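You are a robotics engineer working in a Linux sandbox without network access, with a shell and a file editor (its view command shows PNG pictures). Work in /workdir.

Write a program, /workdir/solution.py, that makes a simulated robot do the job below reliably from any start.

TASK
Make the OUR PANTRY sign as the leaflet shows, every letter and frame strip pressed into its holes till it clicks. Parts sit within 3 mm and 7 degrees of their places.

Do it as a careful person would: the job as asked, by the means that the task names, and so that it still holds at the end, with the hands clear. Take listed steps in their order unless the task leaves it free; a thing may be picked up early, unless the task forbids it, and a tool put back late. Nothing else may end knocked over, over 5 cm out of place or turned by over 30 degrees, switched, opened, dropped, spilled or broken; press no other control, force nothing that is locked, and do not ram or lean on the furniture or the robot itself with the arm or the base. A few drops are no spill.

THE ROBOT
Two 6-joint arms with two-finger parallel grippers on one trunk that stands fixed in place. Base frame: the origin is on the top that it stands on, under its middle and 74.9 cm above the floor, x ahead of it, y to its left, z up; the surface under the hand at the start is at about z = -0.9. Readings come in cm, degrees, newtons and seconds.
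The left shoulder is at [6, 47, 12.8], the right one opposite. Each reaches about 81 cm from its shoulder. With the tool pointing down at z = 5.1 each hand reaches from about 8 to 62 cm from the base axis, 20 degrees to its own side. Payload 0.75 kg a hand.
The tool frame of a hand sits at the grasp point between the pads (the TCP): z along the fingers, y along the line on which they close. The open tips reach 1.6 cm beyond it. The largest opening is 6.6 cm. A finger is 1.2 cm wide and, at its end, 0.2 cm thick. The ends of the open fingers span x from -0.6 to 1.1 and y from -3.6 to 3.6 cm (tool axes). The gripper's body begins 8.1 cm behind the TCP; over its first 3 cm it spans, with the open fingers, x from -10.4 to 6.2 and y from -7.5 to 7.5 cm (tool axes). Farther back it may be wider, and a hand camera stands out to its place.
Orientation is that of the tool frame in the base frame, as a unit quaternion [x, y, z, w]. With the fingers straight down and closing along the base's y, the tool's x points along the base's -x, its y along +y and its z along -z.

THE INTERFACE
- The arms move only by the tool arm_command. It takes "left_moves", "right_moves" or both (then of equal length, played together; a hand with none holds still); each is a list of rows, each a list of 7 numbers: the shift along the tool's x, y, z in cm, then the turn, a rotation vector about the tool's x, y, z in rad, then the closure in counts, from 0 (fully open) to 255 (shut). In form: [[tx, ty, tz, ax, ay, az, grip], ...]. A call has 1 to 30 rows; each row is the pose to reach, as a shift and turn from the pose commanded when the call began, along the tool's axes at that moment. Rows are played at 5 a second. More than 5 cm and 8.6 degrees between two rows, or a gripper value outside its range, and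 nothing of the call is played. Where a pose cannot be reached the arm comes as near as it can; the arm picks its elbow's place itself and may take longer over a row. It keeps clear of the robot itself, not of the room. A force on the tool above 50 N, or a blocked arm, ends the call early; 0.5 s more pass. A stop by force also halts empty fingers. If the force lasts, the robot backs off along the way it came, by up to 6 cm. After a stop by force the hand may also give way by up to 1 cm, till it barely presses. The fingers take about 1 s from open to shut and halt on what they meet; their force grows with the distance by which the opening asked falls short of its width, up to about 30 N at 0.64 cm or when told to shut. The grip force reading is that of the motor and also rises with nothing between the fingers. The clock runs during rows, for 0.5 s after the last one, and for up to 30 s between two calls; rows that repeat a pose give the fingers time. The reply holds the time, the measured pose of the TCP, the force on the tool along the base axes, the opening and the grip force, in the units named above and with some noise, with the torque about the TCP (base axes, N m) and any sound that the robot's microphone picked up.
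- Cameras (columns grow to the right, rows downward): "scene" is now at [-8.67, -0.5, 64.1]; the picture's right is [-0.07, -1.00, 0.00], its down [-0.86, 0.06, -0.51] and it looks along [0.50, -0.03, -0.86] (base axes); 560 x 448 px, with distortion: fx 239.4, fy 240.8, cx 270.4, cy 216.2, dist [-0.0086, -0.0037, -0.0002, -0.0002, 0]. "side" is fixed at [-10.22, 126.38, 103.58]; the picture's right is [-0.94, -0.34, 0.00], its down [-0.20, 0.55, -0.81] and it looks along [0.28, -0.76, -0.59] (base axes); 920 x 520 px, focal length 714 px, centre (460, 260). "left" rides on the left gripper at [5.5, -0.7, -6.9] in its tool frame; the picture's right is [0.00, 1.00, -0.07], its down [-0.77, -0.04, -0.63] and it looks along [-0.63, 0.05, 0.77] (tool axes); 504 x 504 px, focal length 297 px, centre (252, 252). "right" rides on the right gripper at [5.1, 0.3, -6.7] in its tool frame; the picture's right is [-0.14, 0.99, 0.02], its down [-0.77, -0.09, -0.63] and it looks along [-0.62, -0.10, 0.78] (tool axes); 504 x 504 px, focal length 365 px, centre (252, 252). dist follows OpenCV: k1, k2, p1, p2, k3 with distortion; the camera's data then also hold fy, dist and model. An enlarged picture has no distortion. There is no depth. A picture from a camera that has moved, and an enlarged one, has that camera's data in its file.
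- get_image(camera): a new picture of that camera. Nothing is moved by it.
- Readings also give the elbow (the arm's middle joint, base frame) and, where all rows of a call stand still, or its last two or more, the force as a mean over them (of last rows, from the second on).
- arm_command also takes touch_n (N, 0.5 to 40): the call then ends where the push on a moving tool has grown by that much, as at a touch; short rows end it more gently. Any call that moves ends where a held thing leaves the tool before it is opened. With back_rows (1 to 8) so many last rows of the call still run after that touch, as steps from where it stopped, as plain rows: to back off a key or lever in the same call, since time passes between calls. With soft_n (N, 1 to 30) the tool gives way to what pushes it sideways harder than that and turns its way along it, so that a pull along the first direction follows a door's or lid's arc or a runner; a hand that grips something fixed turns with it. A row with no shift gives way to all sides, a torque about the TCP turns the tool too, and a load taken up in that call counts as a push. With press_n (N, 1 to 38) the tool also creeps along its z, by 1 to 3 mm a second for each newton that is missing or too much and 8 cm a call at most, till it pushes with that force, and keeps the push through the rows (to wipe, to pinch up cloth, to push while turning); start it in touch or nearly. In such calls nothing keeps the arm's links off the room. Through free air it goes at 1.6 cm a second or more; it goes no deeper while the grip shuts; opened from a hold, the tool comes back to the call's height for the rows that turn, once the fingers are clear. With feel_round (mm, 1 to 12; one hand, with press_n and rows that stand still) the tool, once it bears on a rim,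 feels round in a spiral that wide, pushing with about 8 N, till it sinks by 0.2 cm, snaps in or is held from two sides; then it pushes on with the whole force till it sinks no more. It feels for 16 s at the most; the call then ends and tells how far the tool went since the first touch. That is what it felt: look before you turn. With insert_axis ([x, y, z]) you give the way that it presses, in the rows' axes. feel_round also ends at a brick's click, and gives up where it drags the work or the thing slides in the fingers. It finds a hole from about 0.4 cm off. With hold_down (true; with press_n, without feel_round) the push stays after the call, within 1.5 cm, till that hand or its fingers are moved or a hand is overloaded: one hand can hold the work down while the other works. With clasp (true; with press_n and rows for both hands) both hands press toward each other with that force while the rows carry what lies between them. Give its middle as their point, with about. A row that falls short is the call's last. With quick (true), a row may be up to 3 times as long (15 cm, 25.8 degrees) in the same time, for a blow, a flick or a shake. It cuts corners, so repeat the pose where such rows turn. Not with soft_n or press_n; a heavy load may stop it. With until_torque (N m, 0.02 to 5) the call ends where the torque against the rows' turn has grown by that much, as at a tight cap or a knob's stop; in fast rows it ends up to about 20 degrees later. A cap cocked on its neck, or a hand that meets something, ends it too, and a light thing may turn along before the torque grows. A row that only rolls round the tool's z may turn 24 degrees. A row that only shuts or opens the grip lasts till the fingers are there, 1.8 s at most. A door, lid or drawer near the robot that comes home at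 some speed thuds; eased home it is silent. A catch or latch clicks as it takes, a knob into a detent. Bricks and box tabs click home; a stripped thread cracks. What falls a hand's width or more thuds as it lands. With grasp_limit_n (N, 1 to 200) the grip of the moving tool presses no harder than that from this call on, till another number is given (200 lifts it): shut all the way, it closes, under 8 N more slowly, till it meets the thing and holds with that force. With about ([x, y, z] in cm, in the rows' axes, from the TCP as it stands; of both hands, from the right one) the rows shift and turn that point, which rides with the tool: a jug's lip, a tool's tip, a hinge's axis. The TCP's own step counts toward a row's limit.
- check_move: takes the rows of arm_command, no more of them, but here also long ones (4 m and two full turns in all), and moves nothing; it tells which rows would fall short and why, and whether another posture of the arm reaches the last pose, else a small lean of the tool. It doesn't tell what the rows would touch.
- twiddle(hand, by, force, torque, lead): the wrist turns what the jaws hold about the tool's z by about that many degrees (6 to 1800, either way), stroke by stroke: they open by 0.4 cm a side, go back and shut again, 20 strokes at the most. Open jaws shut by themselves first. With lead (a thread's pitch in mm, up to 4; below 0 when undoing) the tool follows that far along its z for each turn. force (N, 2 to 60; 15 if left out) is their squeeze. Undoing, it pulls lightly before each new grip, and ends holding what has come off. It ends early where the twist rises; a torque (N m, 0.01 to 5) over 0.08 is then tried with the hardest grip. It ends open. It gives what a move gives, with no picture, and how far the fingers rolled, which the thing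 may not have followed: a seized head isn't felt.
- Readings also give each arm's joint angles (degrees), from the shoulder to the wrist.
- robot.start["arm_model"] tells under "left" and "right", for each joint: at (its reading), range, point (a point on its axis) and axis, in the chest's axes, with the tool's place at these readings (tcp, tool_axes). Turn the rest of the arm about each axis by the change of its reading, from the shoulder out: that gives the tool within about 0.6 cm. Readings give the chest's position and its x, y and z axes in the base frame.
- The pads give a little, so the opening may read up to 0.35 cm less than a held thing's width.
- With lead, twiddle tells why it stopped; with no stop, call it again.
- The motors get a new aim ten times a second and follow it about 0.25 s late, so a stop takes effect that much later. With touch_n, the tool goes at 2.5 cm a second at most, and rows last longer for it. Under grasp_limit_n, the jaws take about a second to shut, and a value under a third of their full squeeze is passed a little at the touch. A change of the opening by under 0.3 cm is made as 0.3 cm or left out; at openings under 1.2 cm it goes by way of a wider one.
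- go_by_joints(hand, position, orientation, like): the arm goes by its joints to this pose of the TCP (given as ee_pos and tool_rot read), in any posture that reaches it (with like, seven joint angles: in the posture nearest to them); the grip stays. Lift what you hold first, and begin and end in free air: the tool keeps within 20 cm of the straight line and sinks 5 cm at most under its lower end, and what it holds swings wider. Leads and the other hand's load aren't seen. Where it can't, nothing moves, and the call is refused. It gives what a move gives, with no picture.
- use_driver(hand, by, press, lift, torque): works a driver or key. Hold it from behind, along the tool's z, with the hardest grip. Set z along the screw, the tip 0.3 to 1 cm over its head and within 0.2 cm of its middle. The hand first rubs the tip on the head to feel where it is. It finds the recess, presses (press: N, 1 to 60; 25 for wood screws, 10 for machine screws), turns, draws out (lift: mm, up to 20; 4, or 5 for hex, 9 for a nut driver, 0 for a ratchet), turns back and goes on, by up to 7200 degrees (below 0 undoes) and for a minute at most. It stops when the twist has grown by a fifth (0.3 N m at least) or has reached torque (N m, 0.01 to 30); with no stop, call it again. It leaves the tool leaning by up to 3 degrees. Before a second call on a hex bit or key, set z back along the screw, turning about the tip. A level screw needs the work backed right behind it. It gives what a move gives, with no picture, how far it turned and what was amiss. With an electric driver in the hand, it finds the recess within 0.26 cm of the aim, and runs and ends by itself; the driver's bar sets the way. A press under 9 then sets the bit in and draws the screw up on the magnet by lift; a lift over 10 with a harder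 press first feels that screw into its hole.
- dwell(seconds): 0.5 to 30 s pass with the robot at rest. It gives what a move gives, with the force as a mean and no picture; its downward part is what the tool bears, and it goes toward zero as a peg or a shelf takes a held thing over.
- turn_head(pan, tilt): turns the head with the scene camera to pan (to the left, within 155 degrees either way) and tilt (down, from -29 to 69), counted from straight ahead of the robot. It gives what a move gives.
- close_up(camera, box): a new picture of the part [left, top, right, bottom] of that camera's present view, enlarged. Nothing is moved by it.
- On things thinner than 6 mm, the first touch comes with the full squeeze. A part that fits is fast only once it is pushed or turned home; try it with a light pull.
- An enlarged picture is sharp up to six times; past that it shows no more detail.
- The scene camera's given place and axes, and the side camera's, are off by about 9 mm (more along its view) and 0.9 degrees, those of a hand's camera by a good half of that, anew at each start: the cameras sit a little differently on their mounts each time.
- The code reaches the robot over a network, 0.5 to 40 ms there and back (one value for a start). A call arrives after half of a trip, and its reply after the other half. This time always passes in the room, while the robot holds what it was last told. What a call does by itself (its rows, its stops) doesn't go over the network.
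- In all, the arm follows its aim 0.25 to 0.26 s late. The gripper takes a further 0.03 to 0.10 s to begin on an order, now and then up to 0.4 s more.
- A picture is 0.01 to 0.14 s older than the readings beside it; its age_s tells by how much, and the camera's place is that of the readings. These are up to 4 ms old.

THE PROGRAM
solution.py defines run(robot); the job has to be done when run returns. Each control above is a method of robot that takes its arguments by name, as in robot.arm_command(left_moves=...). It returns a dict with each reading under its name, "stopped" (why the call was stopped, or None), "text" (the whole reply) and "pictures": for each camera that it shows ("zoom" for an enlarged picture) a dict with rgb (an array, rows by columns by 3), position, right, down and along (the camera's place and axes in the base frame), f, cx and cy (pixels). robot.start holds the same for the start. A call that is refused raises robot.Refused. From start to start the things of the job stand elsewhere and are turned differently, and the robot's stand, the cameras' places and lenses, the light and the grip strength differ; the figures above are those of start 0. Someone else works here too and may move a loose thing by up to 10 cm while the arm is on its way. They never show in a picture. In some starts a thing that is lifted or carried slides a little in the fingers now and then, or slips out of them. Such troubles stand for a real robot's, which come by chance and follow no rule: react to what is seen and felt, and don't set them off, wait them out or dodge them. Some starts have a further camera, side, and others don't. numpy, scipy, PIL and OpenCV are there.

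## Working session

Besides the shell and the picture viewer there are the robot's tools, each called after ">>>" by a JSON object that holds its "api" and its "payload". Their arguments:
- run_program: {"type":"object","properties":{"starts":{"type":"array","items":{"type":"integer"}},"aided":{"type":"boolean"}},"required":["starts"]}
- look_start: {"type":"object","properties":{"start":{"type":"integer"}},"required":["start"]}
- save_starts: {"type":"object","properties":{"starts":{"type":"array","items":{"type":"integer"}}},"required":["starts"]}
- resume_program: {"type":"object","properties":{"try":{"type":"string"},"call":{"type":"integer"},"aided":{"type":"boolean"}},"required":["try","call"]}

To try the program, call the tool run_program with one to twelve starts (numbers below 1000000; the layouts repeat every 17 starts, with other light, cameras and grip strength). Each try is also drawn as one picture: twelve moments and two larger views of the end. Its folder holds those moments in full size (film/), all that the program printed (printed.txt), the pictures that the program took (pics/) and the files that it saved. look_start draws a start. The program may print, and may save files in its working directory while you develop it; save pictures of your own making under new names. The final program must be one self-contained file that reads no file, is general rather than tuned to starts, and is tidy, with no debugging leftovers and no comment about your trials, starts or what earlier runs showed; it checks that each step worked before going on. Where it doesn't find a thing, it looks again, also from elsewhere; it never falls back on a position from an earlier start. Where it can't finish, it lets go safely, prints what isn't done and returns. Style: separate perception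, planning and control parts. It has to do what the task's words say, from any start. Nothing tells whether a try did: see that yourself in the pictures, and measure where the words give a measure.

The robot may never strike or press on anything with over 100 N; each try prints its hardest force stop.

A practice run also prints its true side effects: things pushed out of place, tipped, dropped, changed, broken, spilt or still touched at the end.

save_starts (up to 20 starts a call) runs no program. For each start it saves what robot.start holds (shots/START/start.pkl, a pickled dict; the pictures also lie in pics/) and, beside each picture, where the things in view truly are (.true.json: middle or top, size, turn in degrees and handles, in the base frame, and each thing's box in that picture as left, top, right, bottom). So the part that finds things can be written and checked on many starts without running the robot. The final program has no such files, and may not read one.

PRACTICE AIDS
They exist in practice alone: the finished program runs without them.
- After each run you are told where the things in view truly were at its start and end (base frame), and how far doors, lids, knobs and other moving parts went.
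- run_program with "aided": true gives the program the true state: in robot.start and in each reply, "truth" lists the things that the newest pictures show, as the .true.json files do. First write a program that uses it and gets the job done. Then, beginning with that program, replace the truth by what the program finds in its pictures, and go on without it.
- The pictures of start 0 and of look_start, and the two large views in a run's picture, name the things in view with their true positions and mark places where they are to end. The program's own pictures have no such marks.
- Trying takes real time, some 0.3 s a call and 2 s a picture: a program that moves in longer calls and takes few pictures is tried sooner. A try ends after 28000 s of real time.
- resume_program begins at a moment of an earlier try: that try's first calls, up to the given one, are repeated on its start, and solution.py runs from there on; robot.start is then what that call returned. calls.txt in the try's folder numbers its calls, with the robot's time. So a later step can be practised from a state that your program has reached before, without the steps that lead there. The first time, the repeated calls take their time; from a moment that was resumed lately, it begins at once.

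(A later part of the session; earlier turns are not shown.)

```bash
cd /workdir; cat src/00_geometry.py src/11_kit.py src/20_robot.py; cut -c1-160 src/10_kitdata.py | head -120
```

```text
"""Builds the OUR PANTRY sign with two arms.

Parts of the file: geometry, the kit, the robot's model, perception, planning, control, the job.
Lengths are in cm, forces in N and angles in rad; a pose is a 4 x 4 matrix in the base frame.
"""
import copy
import itertools
from collections import Counter
from dataclasses import dataclass, replace

import cv2
import numpy as np
from scipy.optimize import least_squares
from scipy.spatial import ConvexHull, cKDTree
from scipy.spatial.transform import Rotation

# ======================================================================================
# Geometry
# ======================================================================================

DEG = np.pi / 180
UP = np.array([0.0, 0.0, 1.0])
DOWN = np.diag([-1.0, 1.0, -1.0])  # fingers straight down, camera looking ahead
norm = np.linalg.norm
inv = np.linalg.inv


def rot_x(angle):
    c, s = np.cos(angle), np.sin(angle)
    return np.array([[1, 0, 0], [0, c, -s], [0, s, c]])


def rot_y(angle):
    c, s = np.cos(angle), np.sin(angle)
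    return np.array([[c, 0, s], [0, 1, 0], [-s, 0, c]])


def rot_z(angle):
    c, s = np.cos(angle), np.sin(angle)
    return np.array([[c, -s, 0], [s, c, 0], [0, 0, 1]])


def make_pose(rotation=None, position=(0, 0, 0)):
    pose = np.eye(4)
    pose[:3, 3] = position
    if rotation is not None:
        pose[:3, :3] = rotation
    return pose


def shifted(pose, shift):
    return make_pose(pose[:3, :3], pose[:3, 3] + shift)


def from_vector(vector):
    """Pose from a shift and a rotation vector."""
    return make_pose(cv2.Rodrigues(np.array(vector[3:6], float))[0], vector[:3])


def to_vector(pose):
    return np.r_[pose[:3, 3], Rotation.from_matrix(pose[:3, :3]).as_rotvec()]


def nudged(pose, vector):
    """The pose shifted, and turned about its own origin, along the base axes."""
    step = from_vector(vector)
    return make_pose(step[:3, :3] @ pose[:3, :3], pose[:3, 3] + step[:3, 3])


def difference(pose, reference):
    """The vector that nudges the reference onto the pose."""
    return to_vector(make_pose(pose[:3, :3] @ reference[:3, :3].T, pose[:3, 3] - reference[:3, 3]))


def transform(pose, points):
    return np.asarray(points, float) @ pose[:3, :3].T + pose[:3, 3]


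def at_height(points, z):
    points = np.asarray(points, float)
    return np.concatenate([points[..., :2], np.full(points.shape[:-1] + (1,), z)], axis=-1)


def unit(vectors):
    return vectors / np.maximum(norm(vectors, axis=-1, keepdims=True), 1e-12)


def grid(*axes):
    return np.stack(np.meshgrid(*axes, indexing='ij'), axis=-1).reshape(-1, len(axes))


def yaw_of(pose):
    return np.arctan2(pose[1, 0], pose[0, 0])


def angle_between(a, b):
    return np.arccos(np.clip(unit(a) @ unit(b), -1, 1))


def turn_onto(a, b):
    """The least rotation that takes one direction onto another."""
    return Rotation.align_vectors([b], [a])[0].as_matrix()


def distance_to_segment(points, a, b):
    along = np.clip((points - a) @ (b - a) / max((b - a) @ (b - a), 1e-9), 0, 1)
    return norm(points - a - along[..., None] * (b - a), axis=-1)


def sample(image, pixels):
    """Interpolated values of an image at an array of (column, row) places."""
    flat = np.clip(pixels, -1e4, 1e4).astype(np.float32).reshape(-1, 2)
    rows = np.pad(flat, ((0, -len(flat) % 256 + 256), (0, 0))).reshape(-1, 256, 2)
    values = cv2.remap(image, rows, None, cv2.INTER_LINEAR, borderMode=cv2.BORDER_REPLICATE)
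    return values.reshape(-1, *image.shape[2:])[:len(flat)].reshape(pixels.shape[:-1] + image.shape[2:])


class Setback(Exception):
    """A step did not work; the job may try it again."""


STRIP_SIZES = {'long strip': (33.6, 12.0), 'short strip': (16.66, 5.5)}  # length, peg to middle
STRIP_WIDTH, STRIP_HEIGHT, LETTER_HEIGHT, PEG_LENGTH = 1.6, 1.8, 1.4, 0.8
SIGN_SIZE = np.array([33.6, 20.0, 1.3])
HOLDER_HEIGHT = 1.4
HOLE_RADIUS = (0.28, 0.33)  # for letters, for strips
LEAFLET_WIDTH, LEAFLET_LENGTH, LEAFLET_LEAN = 42.0, 29.7, 27 * DEG

# The leaflet's steps; each part with its place (x, y, turn in degrees) on the sign.
LEAFLET_STEPS = [
    [('U', 0.02, 3.61, 0), ('R', 4.825, 3.615, 0), ('O', -4.79, 3.64, 0)],
    [('A', -7.01, -3.67, 0), ('N', -2.34, -3.66, 0), ('P', -11.69, -3.73, 0)],
    [('R', 7.075, -3.675, 0), ('T', 2.3, -3.67, 0), ('Y', 11.75, -3.62, 0)],
    [('long strip', 0, 9.2, 0), ('long strip', 0, -9.2, 0)],
    [('short strip', -16, 0, 90), ('short strip', 16, 0, 90)],
]


@dataclass
class Edges:
    """Points on a body's edges as one eye sees them. Each has the direction, across its edge and the line of
    sight, in which the picture gets lighter, and is either on the body's outline or on a crease."""
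    points: np.ndarray
    lighter: np.ndarray
    outline: np.ndarray

    def __getitem__(self, chosen):
        return Edges(self.points[chosen], self.lighter[chosen], self.outline[chosen])

    def __add__(self, other):
        return Edges(np.vstack([self.points, other.points]), np.vstack([self.lighter, other.lighter]),
                     np.r_[self.outline, other.outline])

    def placed(self, pose):
        return Edges(transform(pose, self.points), self.lighter @ pose[:3, :3].T, self.outline)


def across_edges(points, tangents, side, eye):
    """Directions at right angles to the edges and to the lines of sight, toward the given side."""
    across = unit(np.cross(tangents, eye - points))
    return across * np.sign((across * side).sum(axis=1, keepdims=True))


class Shape:
    """A flat part with two pegs. Its frame lies in its underside, with z up through its face."""

    FIELD_STEP, FIELD_BORDER = 0.025, 3.0

    def __init__(self, kind, scale):
        self.kind, self.is_letter = kind, kind in LETTER_OUTLINES
        if self.is_letter:
            loops, pegs, height = LETTER_OUTLINES[kind], LETTER_PEGS[kind], LETTER_HEIGHT
        else:
            length, peg = STRIP_SIZES[kind]
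            loops = [np.array([(-1, -1), (1, -1), (1, 1), (-1, 1)]) * (length / 2, STRIP_WIDTH / 2)]
            pegs, height = [(-peg, 0), (peg, 0)], STRIP_HEIGHT
        self.scale, self.height, self.peg_length = scale, height * scale, PEG_LENGTH * scale
        self.loops = [self._oriented(np.array(loop) * scale, k == 0) for k, loop in enumerate(loops)]
        self.half_size = abs(self.loops[0]).max(axis=0)
        self.middle = UP * self.height / 2
        self.pegs = at_height(np.array(pegs) * scale, 0)
        self.peg_tips = at_height(self.pegs, -self.peg_length)
        self.corners = np.vstack([at_height(self.loops[0], z) for z in (0, self.height)] + [self.peg_tips])
        reversible = kind in 'ON' or not self.is_letter
        self.symmetries = [make_pose(rot_z(k * np.pi)) for k in range(1 + reversible)]
        self._make_field()
        self._make_edges()
        self._make_rests()

    @staticmethod
    def _oriented(loop, outer):
        """The loop run so that the material lies to its left."""
        return loop if (cv2.contourArea(np.float32(loop), True) > 0) == outer else loop[::-1]

    def _make_field(self):
        self._field_origin = -self.half_size - self.FIELD_BORDER
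        columns, rows = np.ceil(-2 * self._field_origin / self.FIELD_STEP).astype(int)
        inside = np.zeros((rows, columns), np.uint8)
        loops = [np.int32(np.round((loop - self._field_origin) / self.FIELD_STEP)) for loop in self.loops]
        cv2.fillPoly(inside, loops, 1)
        self._field = self.FIELD_STEP * (cv2.distanceTransform(1 - inside, cv2.DIST_L2, 5)
                                         - cv2.distanceTransform(inside, cv2.DIST_L2, 5))

    def _make_edges(self):
        """Points on the edges, each with its tangent and the normals of the two faces that meet there."""
        edges = []
        for loop in self.loops:
            starts = at_height(loop, 0)
            ends = np.roll(starts, -1, axis=0)
            tangents = unit(ends - starts)
            normals = np.cross(tangents, UP)
            for k, (start, end, tangent, normal) in enumerate(zip(starts, ends, tangents, normals)):
                count = int(np.clip(round(norm(end - start) / 0.22), 2, 44))
                for share in (np.arange(count) + 0.6) / (count + 0.2):
                    point = start + share * (end - start)
                    edges += [(point + UP * self.height, tangent, UP, normal), (point, tangent, -UP, normal)]
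                convex = np.cross(tangents[k - 1], tangent)[2] > 0
                if convex and tangents[k - 1] @ tangent < 0.6:
                    for share in np.linspace(0.2, 0.8, 3 if self.is_letter else 6):
                        edges.append((start + UP * self.height * share, UP, normals[k - 1], normal))
        self._edges = np.swapaxes(edges, 0, 1)

    def edges_from(self, eye):
        """The part is darker than its ground, and a letter's face is lighter than its sides."""
        points, tangents, first, second = self._edges
        facing = [(normal * unit(eye - points)).sum(axis=1) for normal in (first, second)]
        outline = facing[0] * facing[1] < 0
        seen = outline | ((first[:, 2] > 0.5) & (facing[0] > 0) & (facing[1] > 0.2) & self.is_letter)
        (points, tangents, first, second), outline = self._edges[:, seen], outline[seen]
        side = np.where(outline[:, None], first + second, -second)
        edges = Edges(points, across_edges(points, tangents, side, eye), outline)
        cramped = outline & self.hides(points + 0.3 * edges.lighter, eye, 0.0)
        return edges[~cramped & ~self.hides(points + 0.06 * (first + second), eye, 0.0)]

    def outline_distance(self, points):
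        """Signed distance from the outline, in the part's plane; negative inside."""
        return sample(self._field, (points[..., :2] - self._field_origin) / self.FIELD_STEP)

    def distance(self, points):
        return np.maximum(self.outline_distance(points), abs(points[..., 2] - self.height / 2) - self.height / 2)

    def hides(self, points, eye, margin):
        """Whether the part, grown by the margin, stands between each point and the eye."""
        ray = eye - points
        ray[abs(ray) < 1e-9] = 1e-9
        reach = np.r_[self.half_size, self.height / 2] + margin
        near, far = (self.middle - reach - points) / ray, (self.middle + reach - points) / ray
        enter = np.maximum(np.minimum(near, far).max(axis=1), 0)
        leave = np.minimum(np.maximum(near, far).min(axis=1), 1)
        hidden = leave > enter
        if self.is_letter and hidden.any():
            shares = np.linspace(enter[hidden], leave[hidden], 14, axis=1)
            way = points[hidden, None] + shares[..., None] * ray[hidden, None]
            hidden[hidden] = self.outline_distance(way).min(axis=1) < margin
        return hidden

    def _make_rests(self):
        """The poses in which the part rests on a bare surface at z = 0, with the tilt that would topple each."""
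        rows, columns = np.nonzero(self._field < 0)
        weight = self.middle + at_height(self._field_origin + self.FIELD_STEP * np.r_[columns.mean(), rows.mean()], 0)
        self.rests = []
        for *normal, offset in ConvexHull(self.corners).equations:
            turn = turn_onto(normal, -UP)
            pose = make_pose(turn, -at_height(turn @ weight, offset))
            corners = transform(pose, self.corners)
            footing = cv2.convexHull(np.float32(corners[corners[:, 2] < 0.04, :2]))
            margin = np.arctan2(cv2.pointPolygonTest(footing, (0, 0), True), transform(pose, weight)[2])
            if margin > 4 * DEG and all(angle_between(pose[2, :3], rest[2, :3]) > 20 * DEG for rest, _ in self.rests):
                self.rests.append((pose, margin))
        self.rests = [(pose, margin) for pose, margin in self.rests if transform(pose, weight)[2] < 4]


@dataclass(eq=False)
class Part:
    """A body at a pose, with how well the pictures bear it out, the picture in which it was found,
    and whether it has been seen from more sides since."""
    shape: object
    pose: np.ndarray
    score: float = 0.0
    view: object = None
    inspected: bool = False

    @property
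    def middle(self):
        return transform(self.pose, self.shape.middle)

    def edges_from(self, eye, others=()):
        edges = self.shape.edges_from(transform(inv(self.pose), eye)).placed(self.pose)
        for other in others:
            if other is not self:
                edges = edges[~other.hides(edges.points, eye)]
        return edges

    def hides(self, points, eye, margin=0.12):
        to_part = inv(self.pose)
        return self.shape.hides(transform(to_part, points), transform(to_part, eye), margin)

    def distance(self, points):
        return self.shape.distance(transform(inv(self.pose), points))


def slot_pose(slot, scale):
    _, x, y, turn = slot
    return make_pose(rot_z(turn * DEG), (x * scale, y * scale, 0))


def slot_holes(slot):
    kind = slot[0]
    pegs = LETTER_PEGS.get(kind) or [(side * STRIP_SIZES[kind][1], 0) for side in (-1, 1)]
    return transform(slot_pose(slot, 1.0), at_height(pegs, 0))


SLOTS = [slot for step in LEAFLET_STEPS for slot in step]
SIGN_HOLES = np.vstack([slot_holes(slot) for slot in SLOTS])


class Board:
    """The sign with the parts that sit on it. Its frame lies in the middle of its face, with x along the words."""

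    def __init__(self, scale):
        self.scale, self.half_size, self.middle = scale, SIGN_SIZE[:2] * scale / 2, np.zeros(3)
        self.seated = {}
        corners = at_height(np.array([(-1, -1), (1, -1), (1, 1), (-1, 1), (-1, -1)]) * self.half_size, 0)
        rim = [(point, np.cross(UP, unit(b - a))) for a, b in zip(corners, corners[1:])
               for point in np.linspace(a, b, 42)[1:-1]]
        rays = [rot_z(k * np.pi / 6)[:, 0] for k in range(12)]
        holes = [((hole + ray * HOLE_RADIUS[slot[0] in STRIP_SIZES]) * scale, ray)
                 for slot in SLOTS for hole in slot_holes(slot) for ray in rays]
        self._points, self._lighter = np.swapaxes(rim + holes, 0, 1)

    def edges_from(self, eye):
        lighter = across_edges(self._points, np.cross(self._lighter, UP), self._lighter, eye)
        edges, parts = Edges(self._points, lighter, np.ones(len(lighter), bool)), list(self.seated.values())
        for part in parts:
            edges = edges[~part.hides(edges.points, eye)]
        return sum((part.edges_from(eye, parts) for part in parts), edges)


class Leaflet:
    """The leaflet on its stand. Its frame lies in the middle of its foot, with x toward its back."""

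    middle, half_size = np.zeros(3), np.array([12, LEAFLET_WIDTH / 2])
    SLOPE = rot_y(LEAFLET_LEAN)

    def edges_from(self, eye):
        """Its foot and the lower part of its sides; the paper is paler than the table."""
        _, across, up = self.SLOPE.T
        edges = [(across * y, across, up) for y in np.linspace(-1, 1, 50) * (LEAFLET_WIDTH / 2 - 0.5)]
        edges += [(across * side * LEAFLET_WIDTH / 2 + up * rise, up, -side * across)
                  for side in (-1, 1) for rise in np.linspace(0.5, 6, 20)]
        points, tangents, inward = np.swapaxes(edges, 0, 1)
        return Edges(points, across_edges(points, tangents, inward, eye), np.ones(len(points), bool))

    def distance(self, points):
        behind, across, up = np.moveaxis(points @ self.SLOPE, -1, 0)
        outside = np.array([-behind, abs(across) - LEAFLET_WIDTH / 2, up - LEAFLET_LENGTH])
        return norm(np.maximum(outside, 0), axis=0) + np.minimum(outside.max(axis=0), 0)


class Bench:
    """What is known of the things on the table."""

    def __init__(self, sign_pose, scale):
        self.scale, self.table = scale, sign_pose[2, 3] - SIGN_SIZE[2] * scale
        self.holder_top = self.table + HOLDER_HEIGHT * scale
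        self.shapes = {kind: Shape(kind, scale) for kind in [*LETTER_OUTLINES, *STRIP_SIZES]}
        self.sign, self.leaflet = Part(Board(scale), sign_pose), None
        self.loose, self.holder_marks = [], []

    @property
    def seated(self):
        return [Part(part.shape, self.sign.pose @ part.pose) for part in self.sign.shape.seated.values()]

    @property
    def open_slots(self):
        return [slot for slot in SLOTS if slot not in self.sign.shape.seated]

    def goals(self, slot):
        return [self.sign.pose @ slot_pose(slot, self.scale) @ turn for turn in self.shapes[slot[0]].symmetries]

    def seat(self, slot):
        self.sign.shape.seated[slot] = Part(self.shapes[slot[0]], slot_pose(slot, self.scale))


# ======================================================================================
# The robot's model
# ======================================================================================

HANDS = ('left', 'right')
FULL_GAP = 6.6
FINGER_END = np.array([0.37, 0.0, 1.6])  # middle of the shut fingers' end, in the tool frame
# The head's post with its foot, and the arms' stands: both ends and the radius of each.
TRUNK = [((0, 0, 0), (0, 0, 7), 4.8), ((0, 0, 7), (-10, 0, 58), 3.0),
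         ((6, 47, 0), (6, 47, 12), 10.0), ((6, -47, 0), (6, -47, 12), 10.0)]


def other_hand(hand):
    return HANDS[hand == HANDS[0]]


def finger_section(back):
    """Corners (x, y outward from the pad, z) of a finger, so far back from its end:
    outer near, inner near, inner far and outer far, as the hand's camera sees them."""
    near, far = 0.87 + 0.193 * back, -0.13 - 0.358 * back
    inner, outer = 0.098 * back - 0.015, 0.14 + 0.461 * back
    return at_height([(near, outer), (near, inner), (far, inner), (far, outer)], FINGER_END[2] - back)


def on_fingers(points, gap):
    """Points of one finger, placed on both fingers in the tool frame."""
    return [(points + (0, gap / 2, 0)) * (1, side, 1) for side in (-1, 1)]


def hand_balls(tool, gap=FULL_GAP):
    """Balls (x, y, z, radius) round the rail, the camera, the housing, the wrist and the roots of the fingers."""
    balls = [(x, y, -9.6, 1.9) for x in (-1.7, 1.7) for y in (-5.9, -3, 0, 3, 5.9)]
    balls += [(6.3, 0, -7.8, 2.2), (-7.9, 0, -10.6, 3.1), (-4.5, 0, -12, 2.0)]
    balls += [(0, 0, -13, 3.8), (0, 0, -17, 3.8), (0, 0, -21.6, 4.2)]
    balls += [(x, side * (gap / 2 + y), z, radius) for side in (-1, 1)
              for x, y, z, radius in ((-0.3, 1.9, -6, 2.3), (0, 1.1, -2.7, 1.6))]
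    balls = np.array(balls)
    return np.column_stack([transform(tool, balls[:, :3]), balls[:, 3]])


def ball_gap(balls, others):
    """The least gap between two sets of balls."""
    centres = norm(balls[..., :, None, :3] - others[..., None, :, :3], axis=-1)
    return (centres - balls[..., :, None, 3] - others[..., None, :, 3]).min(axis=(-1, -2))


class Kinematics:
    """One arm: its joints as read, and the corrections that give the true places of tool and camera."""

    def __init__(self, start, hand):
        model = start['arm_model'][hand]
        self.hand, self.side = hand, 1 if hand == 'left' else -1
        self._used = [k for k, (low, high) in enumerate(model['range']) if high > low]
        points = np.array(model['point'])[self._used] + start['chest position']
        axes = np.array(model['axis'])[self._used]
        tool = make_pose(np.transpose(model['tool_axes']), start[hand + '_ee_pos'])
        self.shoulder, elbow, wrist = points[1], points[2], points[4]
        self.lengths = norm(np.diff([self.shoulder, elbow, wrist, tool[:3, 3]], axis=0), axis=1)
        self._signs = np.sign([axes[0, 2], 1, 1, axes[3] @ (wrist - elbow), 1, axes[5] @ tool[:3, 2]])
        self._crank = angle_between(elbow - self.shoulder, UP) - model['at'][self._used[1]] * DEG
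        self.limits = np.sort(np.array(model['range'])[self._used] * self._signs[:, None] * DEG, axis=1)
        self.stated_mount = from_vector(to_vector(inv(tool) @ stated_pose(start['pictures'][hand])))
        self.set_errors(np.zeros(len(ARM_ERROR_SPREAD)))

    def set_errors(self, errors):
        self.offsets, self.give = errors[:6], errors[6:10]
        self.mount = self.stated_mount @ from_vector(errors[10:16])

    def chain(self, q):
        """Places of shoulder, elbow, wrist and TCP, the joints' axes and the tool's rotation."""
        base = rot_z(q[0])
        elbow = self.shoulder + base @ rot_y(q[1] + self._crank)[:, 2] * self.lengths[0]
        forearm = base @ rot_y(q[1] + q[2]) @ rot_z(q[3])
        wrist = elbow + forearm[:, 2] * self.lengths[1]
        tool = forearm @ rot_y(q[4]) @ rot_z(q[5])
        places = np.array([self.shoulder, elbow, wrist, wrist + tool[:, 2] * self.lengths[2]])
        return places, np.array([UP, base[:, 1], base[:, 1], forearm[:, 2], forearm[:, 1], tool[:, 2]]), tool

    def forward(self, q):
        places, _, rotation = self.chain(q)
        return make_pose(rotation, places[3])

    def jacobian(self, q, point=None):
        places, axes, _ = self.chain(q)
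        point = places[3] if point is None else point
        return np.vstack([np.cross(axes, point - places[[0, 0, 1, 2, 2, 2]]).T, axes.T])

    def balls(self, q, gap=FULL_GAP):
        """Balls round the hand and the forearm."""
        (_, elbow, wrist, point), _, rotation = self.chain(q + self._error(q))
        forearm = np.column_stack([np.linspace(wrist, elbow, 8)[1:], np.full(7, 4.8)])
        return np.vstack([hand_balls(make_pose(rotation, point), gap), forearm])

    def inverse(self, pose):
        """Joints for a pose, with the elbow up and the wrist bent down; None if out of reach."""
        upper, lower, tool = self.lengths
        wrist = pose[:3, 3] - tool * pose[:3, 2] - self.shoulder
        cosine = (wrist @ wrist - upper ** 2 - lower ** 2) / (2 * upper * lower)
        if abs(cosine) >= 1:
            return None
        bend, turn = np.arccos(cosine), np.arctan2(wrist[1], wrist[0])
        lift = np.arccos(wrist[2] / norm(wrist)) - np.arctan2(lower * np.sin(bend), upper + lower * cosine)
        rest = (rot_z(turn) @ rot_y(lift + bend)).T @ pose[:3, :3]
        return np.array([turn, lift - self._crank, bend + self._crank, np.arctan2(rest[1, 2], rest[0, 2]),
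                         np.arccos(np.clip(rest[2, 2], -1, 1)), np.arctan2(rest[2, 1], -rest[2, 0])])

    def joints_in(self, reply):
        """The joints as read, refined by the finer reading of the tool's pose."""
        q = np.array(reply[self.hand + '_joint angles'])[self._used] * self._signs * DEG
        read = make_pose(Rotation.from_quat(reply[self.hand + '_tool_rot']).as_matrix(), reply[self.hand + '_ee_pos'])
        weights = np.repeat([0.04, 0.8], 3)
        rows = np.vstack([self.jacobian(q) * weights[:, None], np.eye(6)])
        return q + np.linalg.lstsq(rows, np.r_[difference(read, self.forward(q)) * weights, np.zeros(6)])[0]

    def load(self, q):
        """The share of its greatest gravity load that each joint bears."""
        (shoulder, elbow, wrist, _), axes, tool = self.chain(q)
        hand = tool[:, 2]
        forearm = 0.85 * unit(wrist - elbow) + 0.15 * hand
        arm = 0.65 * unit(elbow - shoulder) + 0.35 * forearm
        levers = np.array([UP, arm, forearm, hand, hand, UP])
        return levers[:, 0] * axes[:, 1] - levers[:, 1] * axes[:, 0]

    def _error(self, q):
        return self.offsets + np.r_[0, self.give, 0] * self.load(q)

    def tool_pose(self, q):
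        """Where the tool truly is when the joints read q."""
        return self.forward(q + self._error(q))

    def joints_for(self, pose):
        """The readings at which the tool truly has this pose; None unless it is well within reach."""
        true = self.inverse(pose)
        if true is None:
            return None
        q = true - self._error(true - self._error(true))
        inside = np.all(q > self.limits[:, 0] + 5 * DEG) and np.all(q < self.limits[:, 1] - 5 * DEG)
        return q if inside and q[2] - self._crank > 20 * DEG and q[4] > 15 * DEG else None


def stated_pose(picture):
    """A camera's pose as its picture gives it: x to the right, y down, z along the view."""
    left, _, right = np.linalg.svd(np.column_stack([picture['right'], picture['down'], picture['along']]))
    return make_pose(left @ right, picture['position'])


# Joint zeros, give under load of four joints, and the shift and turn of the camera on its bracket.
ARM_ERROR_SPREAD = np.r_[np.array([1, 1, 1, 2, 2, 5, 0.7, 0.7, 0.7, 0.7]) * DEG, 0.4, 0.4, 0.8, [0.5 * DEG] * 3]


# ======================================================================================
# The kit, at its nominal size. Its true size is measured at every start.
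# ======================================================================================

LETTER_OUTLINES = {
    'O': [[(2.09, 0), (1.99, -0.82), (1.71, -1.47), (1.28, -1.98), (0.67, -2.28), (0.02, -2.36),
           (-0.72, -2.27), (-1.33, -1.94), (-1.66, -1.55), (-1.97, -0.9), (-2.09, -0.04), (-2.01, 0.79),
           (-1.73, 1.46), (-1.35, 1.95), (-0.7, 2.26), (-0.03, 2.35), (0.71, 2.26), (1.31, 1.94),
           (1.7, 1.49), (2, 0.79)],
          [(1.01, 0.07), (0.89, -0.77), (0.52, -1.27), (-0.02, -1.41), (-0.51, -1.29), (-0.86, -0.8),
           (-1.01, -0.06), (-0.9, 0.76), (-0.52, 1.26), (-0.06, 1.39), (0.53, 1.26), (0.89, 0.76)]],
    'U': [[(-2.04, 2.34), (-0.85, 2.33), (-0.84, -0.56), (-0.71, -1.08), (-0.38, -1.31), (0.27, -1.35),
           (0.67, -1.08), (0.84, -0.63), (0.84, 2.33), (2.04, 2.34), (2.04, -0.8), (1.83, -1.45),
           (1.45, -1.89), (0.84, -2.22), (0.03, -2.34), (-0.74, -2.26), (-1.42, -2.02), (-1.84, -1.48),
           (-2.04, -0.86)]],
    'R': [[(-2.05, 2.19), (0.5, 2.2), (1.18, 2), (1.62, 1.56), (1.8, 0.79), (1.56, 0.04), (0.96, -0.43),
           (2.05, -2.18), (0.8, -2.2), (-0.15, -0.62), (-0.93, -0.62), (-0.93, -2.18), (-2.04, -2.18)],
          [(-0.93, 1.31), (0.24, 1.3), (0.6, 1.1), (0.64, 0.61), (0.3, 0.3), (-0.93, 0.3)]],
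    'P': [[(-1.92, 2.25), (0.52, 2.26), (1.31, 2.05), (1.72, 1.54), (1.94, 0.78), (1.71, -0.05),
           (1.18, -0.55), (0.57, -0.76), (-0.73, -0.76), (-0.77, -2.25), (-1.93, -2.27)],
          [(-0.74, 1.32), (0.35, 1.31), (0.67, 1.04), (0.68, 0.51), (0.38, 0.19), (-0.75, 0.17)]],
    'A': [[(-0.57, 2.31), (0.58, 2.31), (2.04, -2.3), (0.97, -2.29), (0.64, -1.19), (-0.61, -1.19),
           (-0.97, -2.29), (-2.04, -2.31)],
          [(0.01, 0.99), (0.39, -0.25), (-0.36, -0.25)]],
    'N': [[(-1.93, 2.21), (-0.7, 2.2), (0.87, -0.55), (0.87, 2.2), (1.93, 2.21), (1.93, -2.21),
           (0.66, -2.21), (-0.87, 0.5), (-0.88, -2.2), (-1.93, -2.22)]],
    'T': [[(-2, 2.31), (2.01, 2.32), (1.96, 1.36), (0.59, 1.36), (0.59, -2.32), (-0.59, -2.31),
           (-0.59, 1.36), (-1.96, 1.36)]],
    'Y': [[(-2.04, 2.27), (-0.9, 2.26), (-0.01, 0.64), (0.9, 2.26), (2.04, 2.26), (0.55, -0.4),
           (0.55, -2.26), (-0.55, -2.23), (-0.55, -0.42)]],
}
LETTER_PEGS = {
    'O': [(-1.1, 1.6), (1.1, -1.61)], 'U': [(-1.16, -1.68), (1.64, 1.92)],
    'R': [(-1.66, 1.82), (1.34, -1.78)], 'P': [(-1.52, -1.83), (1.1, 1.67)],
    'A': [(-1.49, -1.89), (0.32, 1.91)], 'N': [(-1.55, 1.8), (1.56, -1.8)],
    'T': [(-1.59, 1.91), (0.21, -1.89)], 'Y': [(-1.39, 1.85), (0.16, -1.84)],
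}
# Where parallel fingers hold each letter: middle (x, y), closing direction in degrees, width, and a cost.
LETTER_GRIPS = {
    'O': [(0, 0, 0, 4.18, 0), (0, 0, 90, 4.71, 0.2)],
    'U': [(0, 0.3, 0, 4.08, 0), (-1.44, 0.7, 0, 1.19, 1), (1.44, 0.7, 0, 1.19, 1)],
    'R': [(-0.12, 0.75, 0, 3.85, 0), (-1.45, 0, 90, 4.38, 0.5)],
    'P': [(0, 0.75, 0, 3.86, 0), (-1.3, 0, 90, 4.52, 0.5)],
    'A': [(-0.2, -1.68, 17.6, 3.89, 0), (0.2, -1.68, -17.6, 3.89, 0), (-0.77, 0, 90, 4.61, 0.4)],
    'N': [(0, 0.2, 0, 3.86, 0), (-1.35, 0, 90, 4.42, 0.5), (1.35, 0, 90, 4.42, 0.5)],
    'T': [(0, 0, 90, 4.63, 0), (0, -0.3, 0, 1.18, 0.2)],
    'Y': [(0, -1.45, 0, 1.1, 0), (-0.72, 0, 90, 4.51, 0.6)],
}
```

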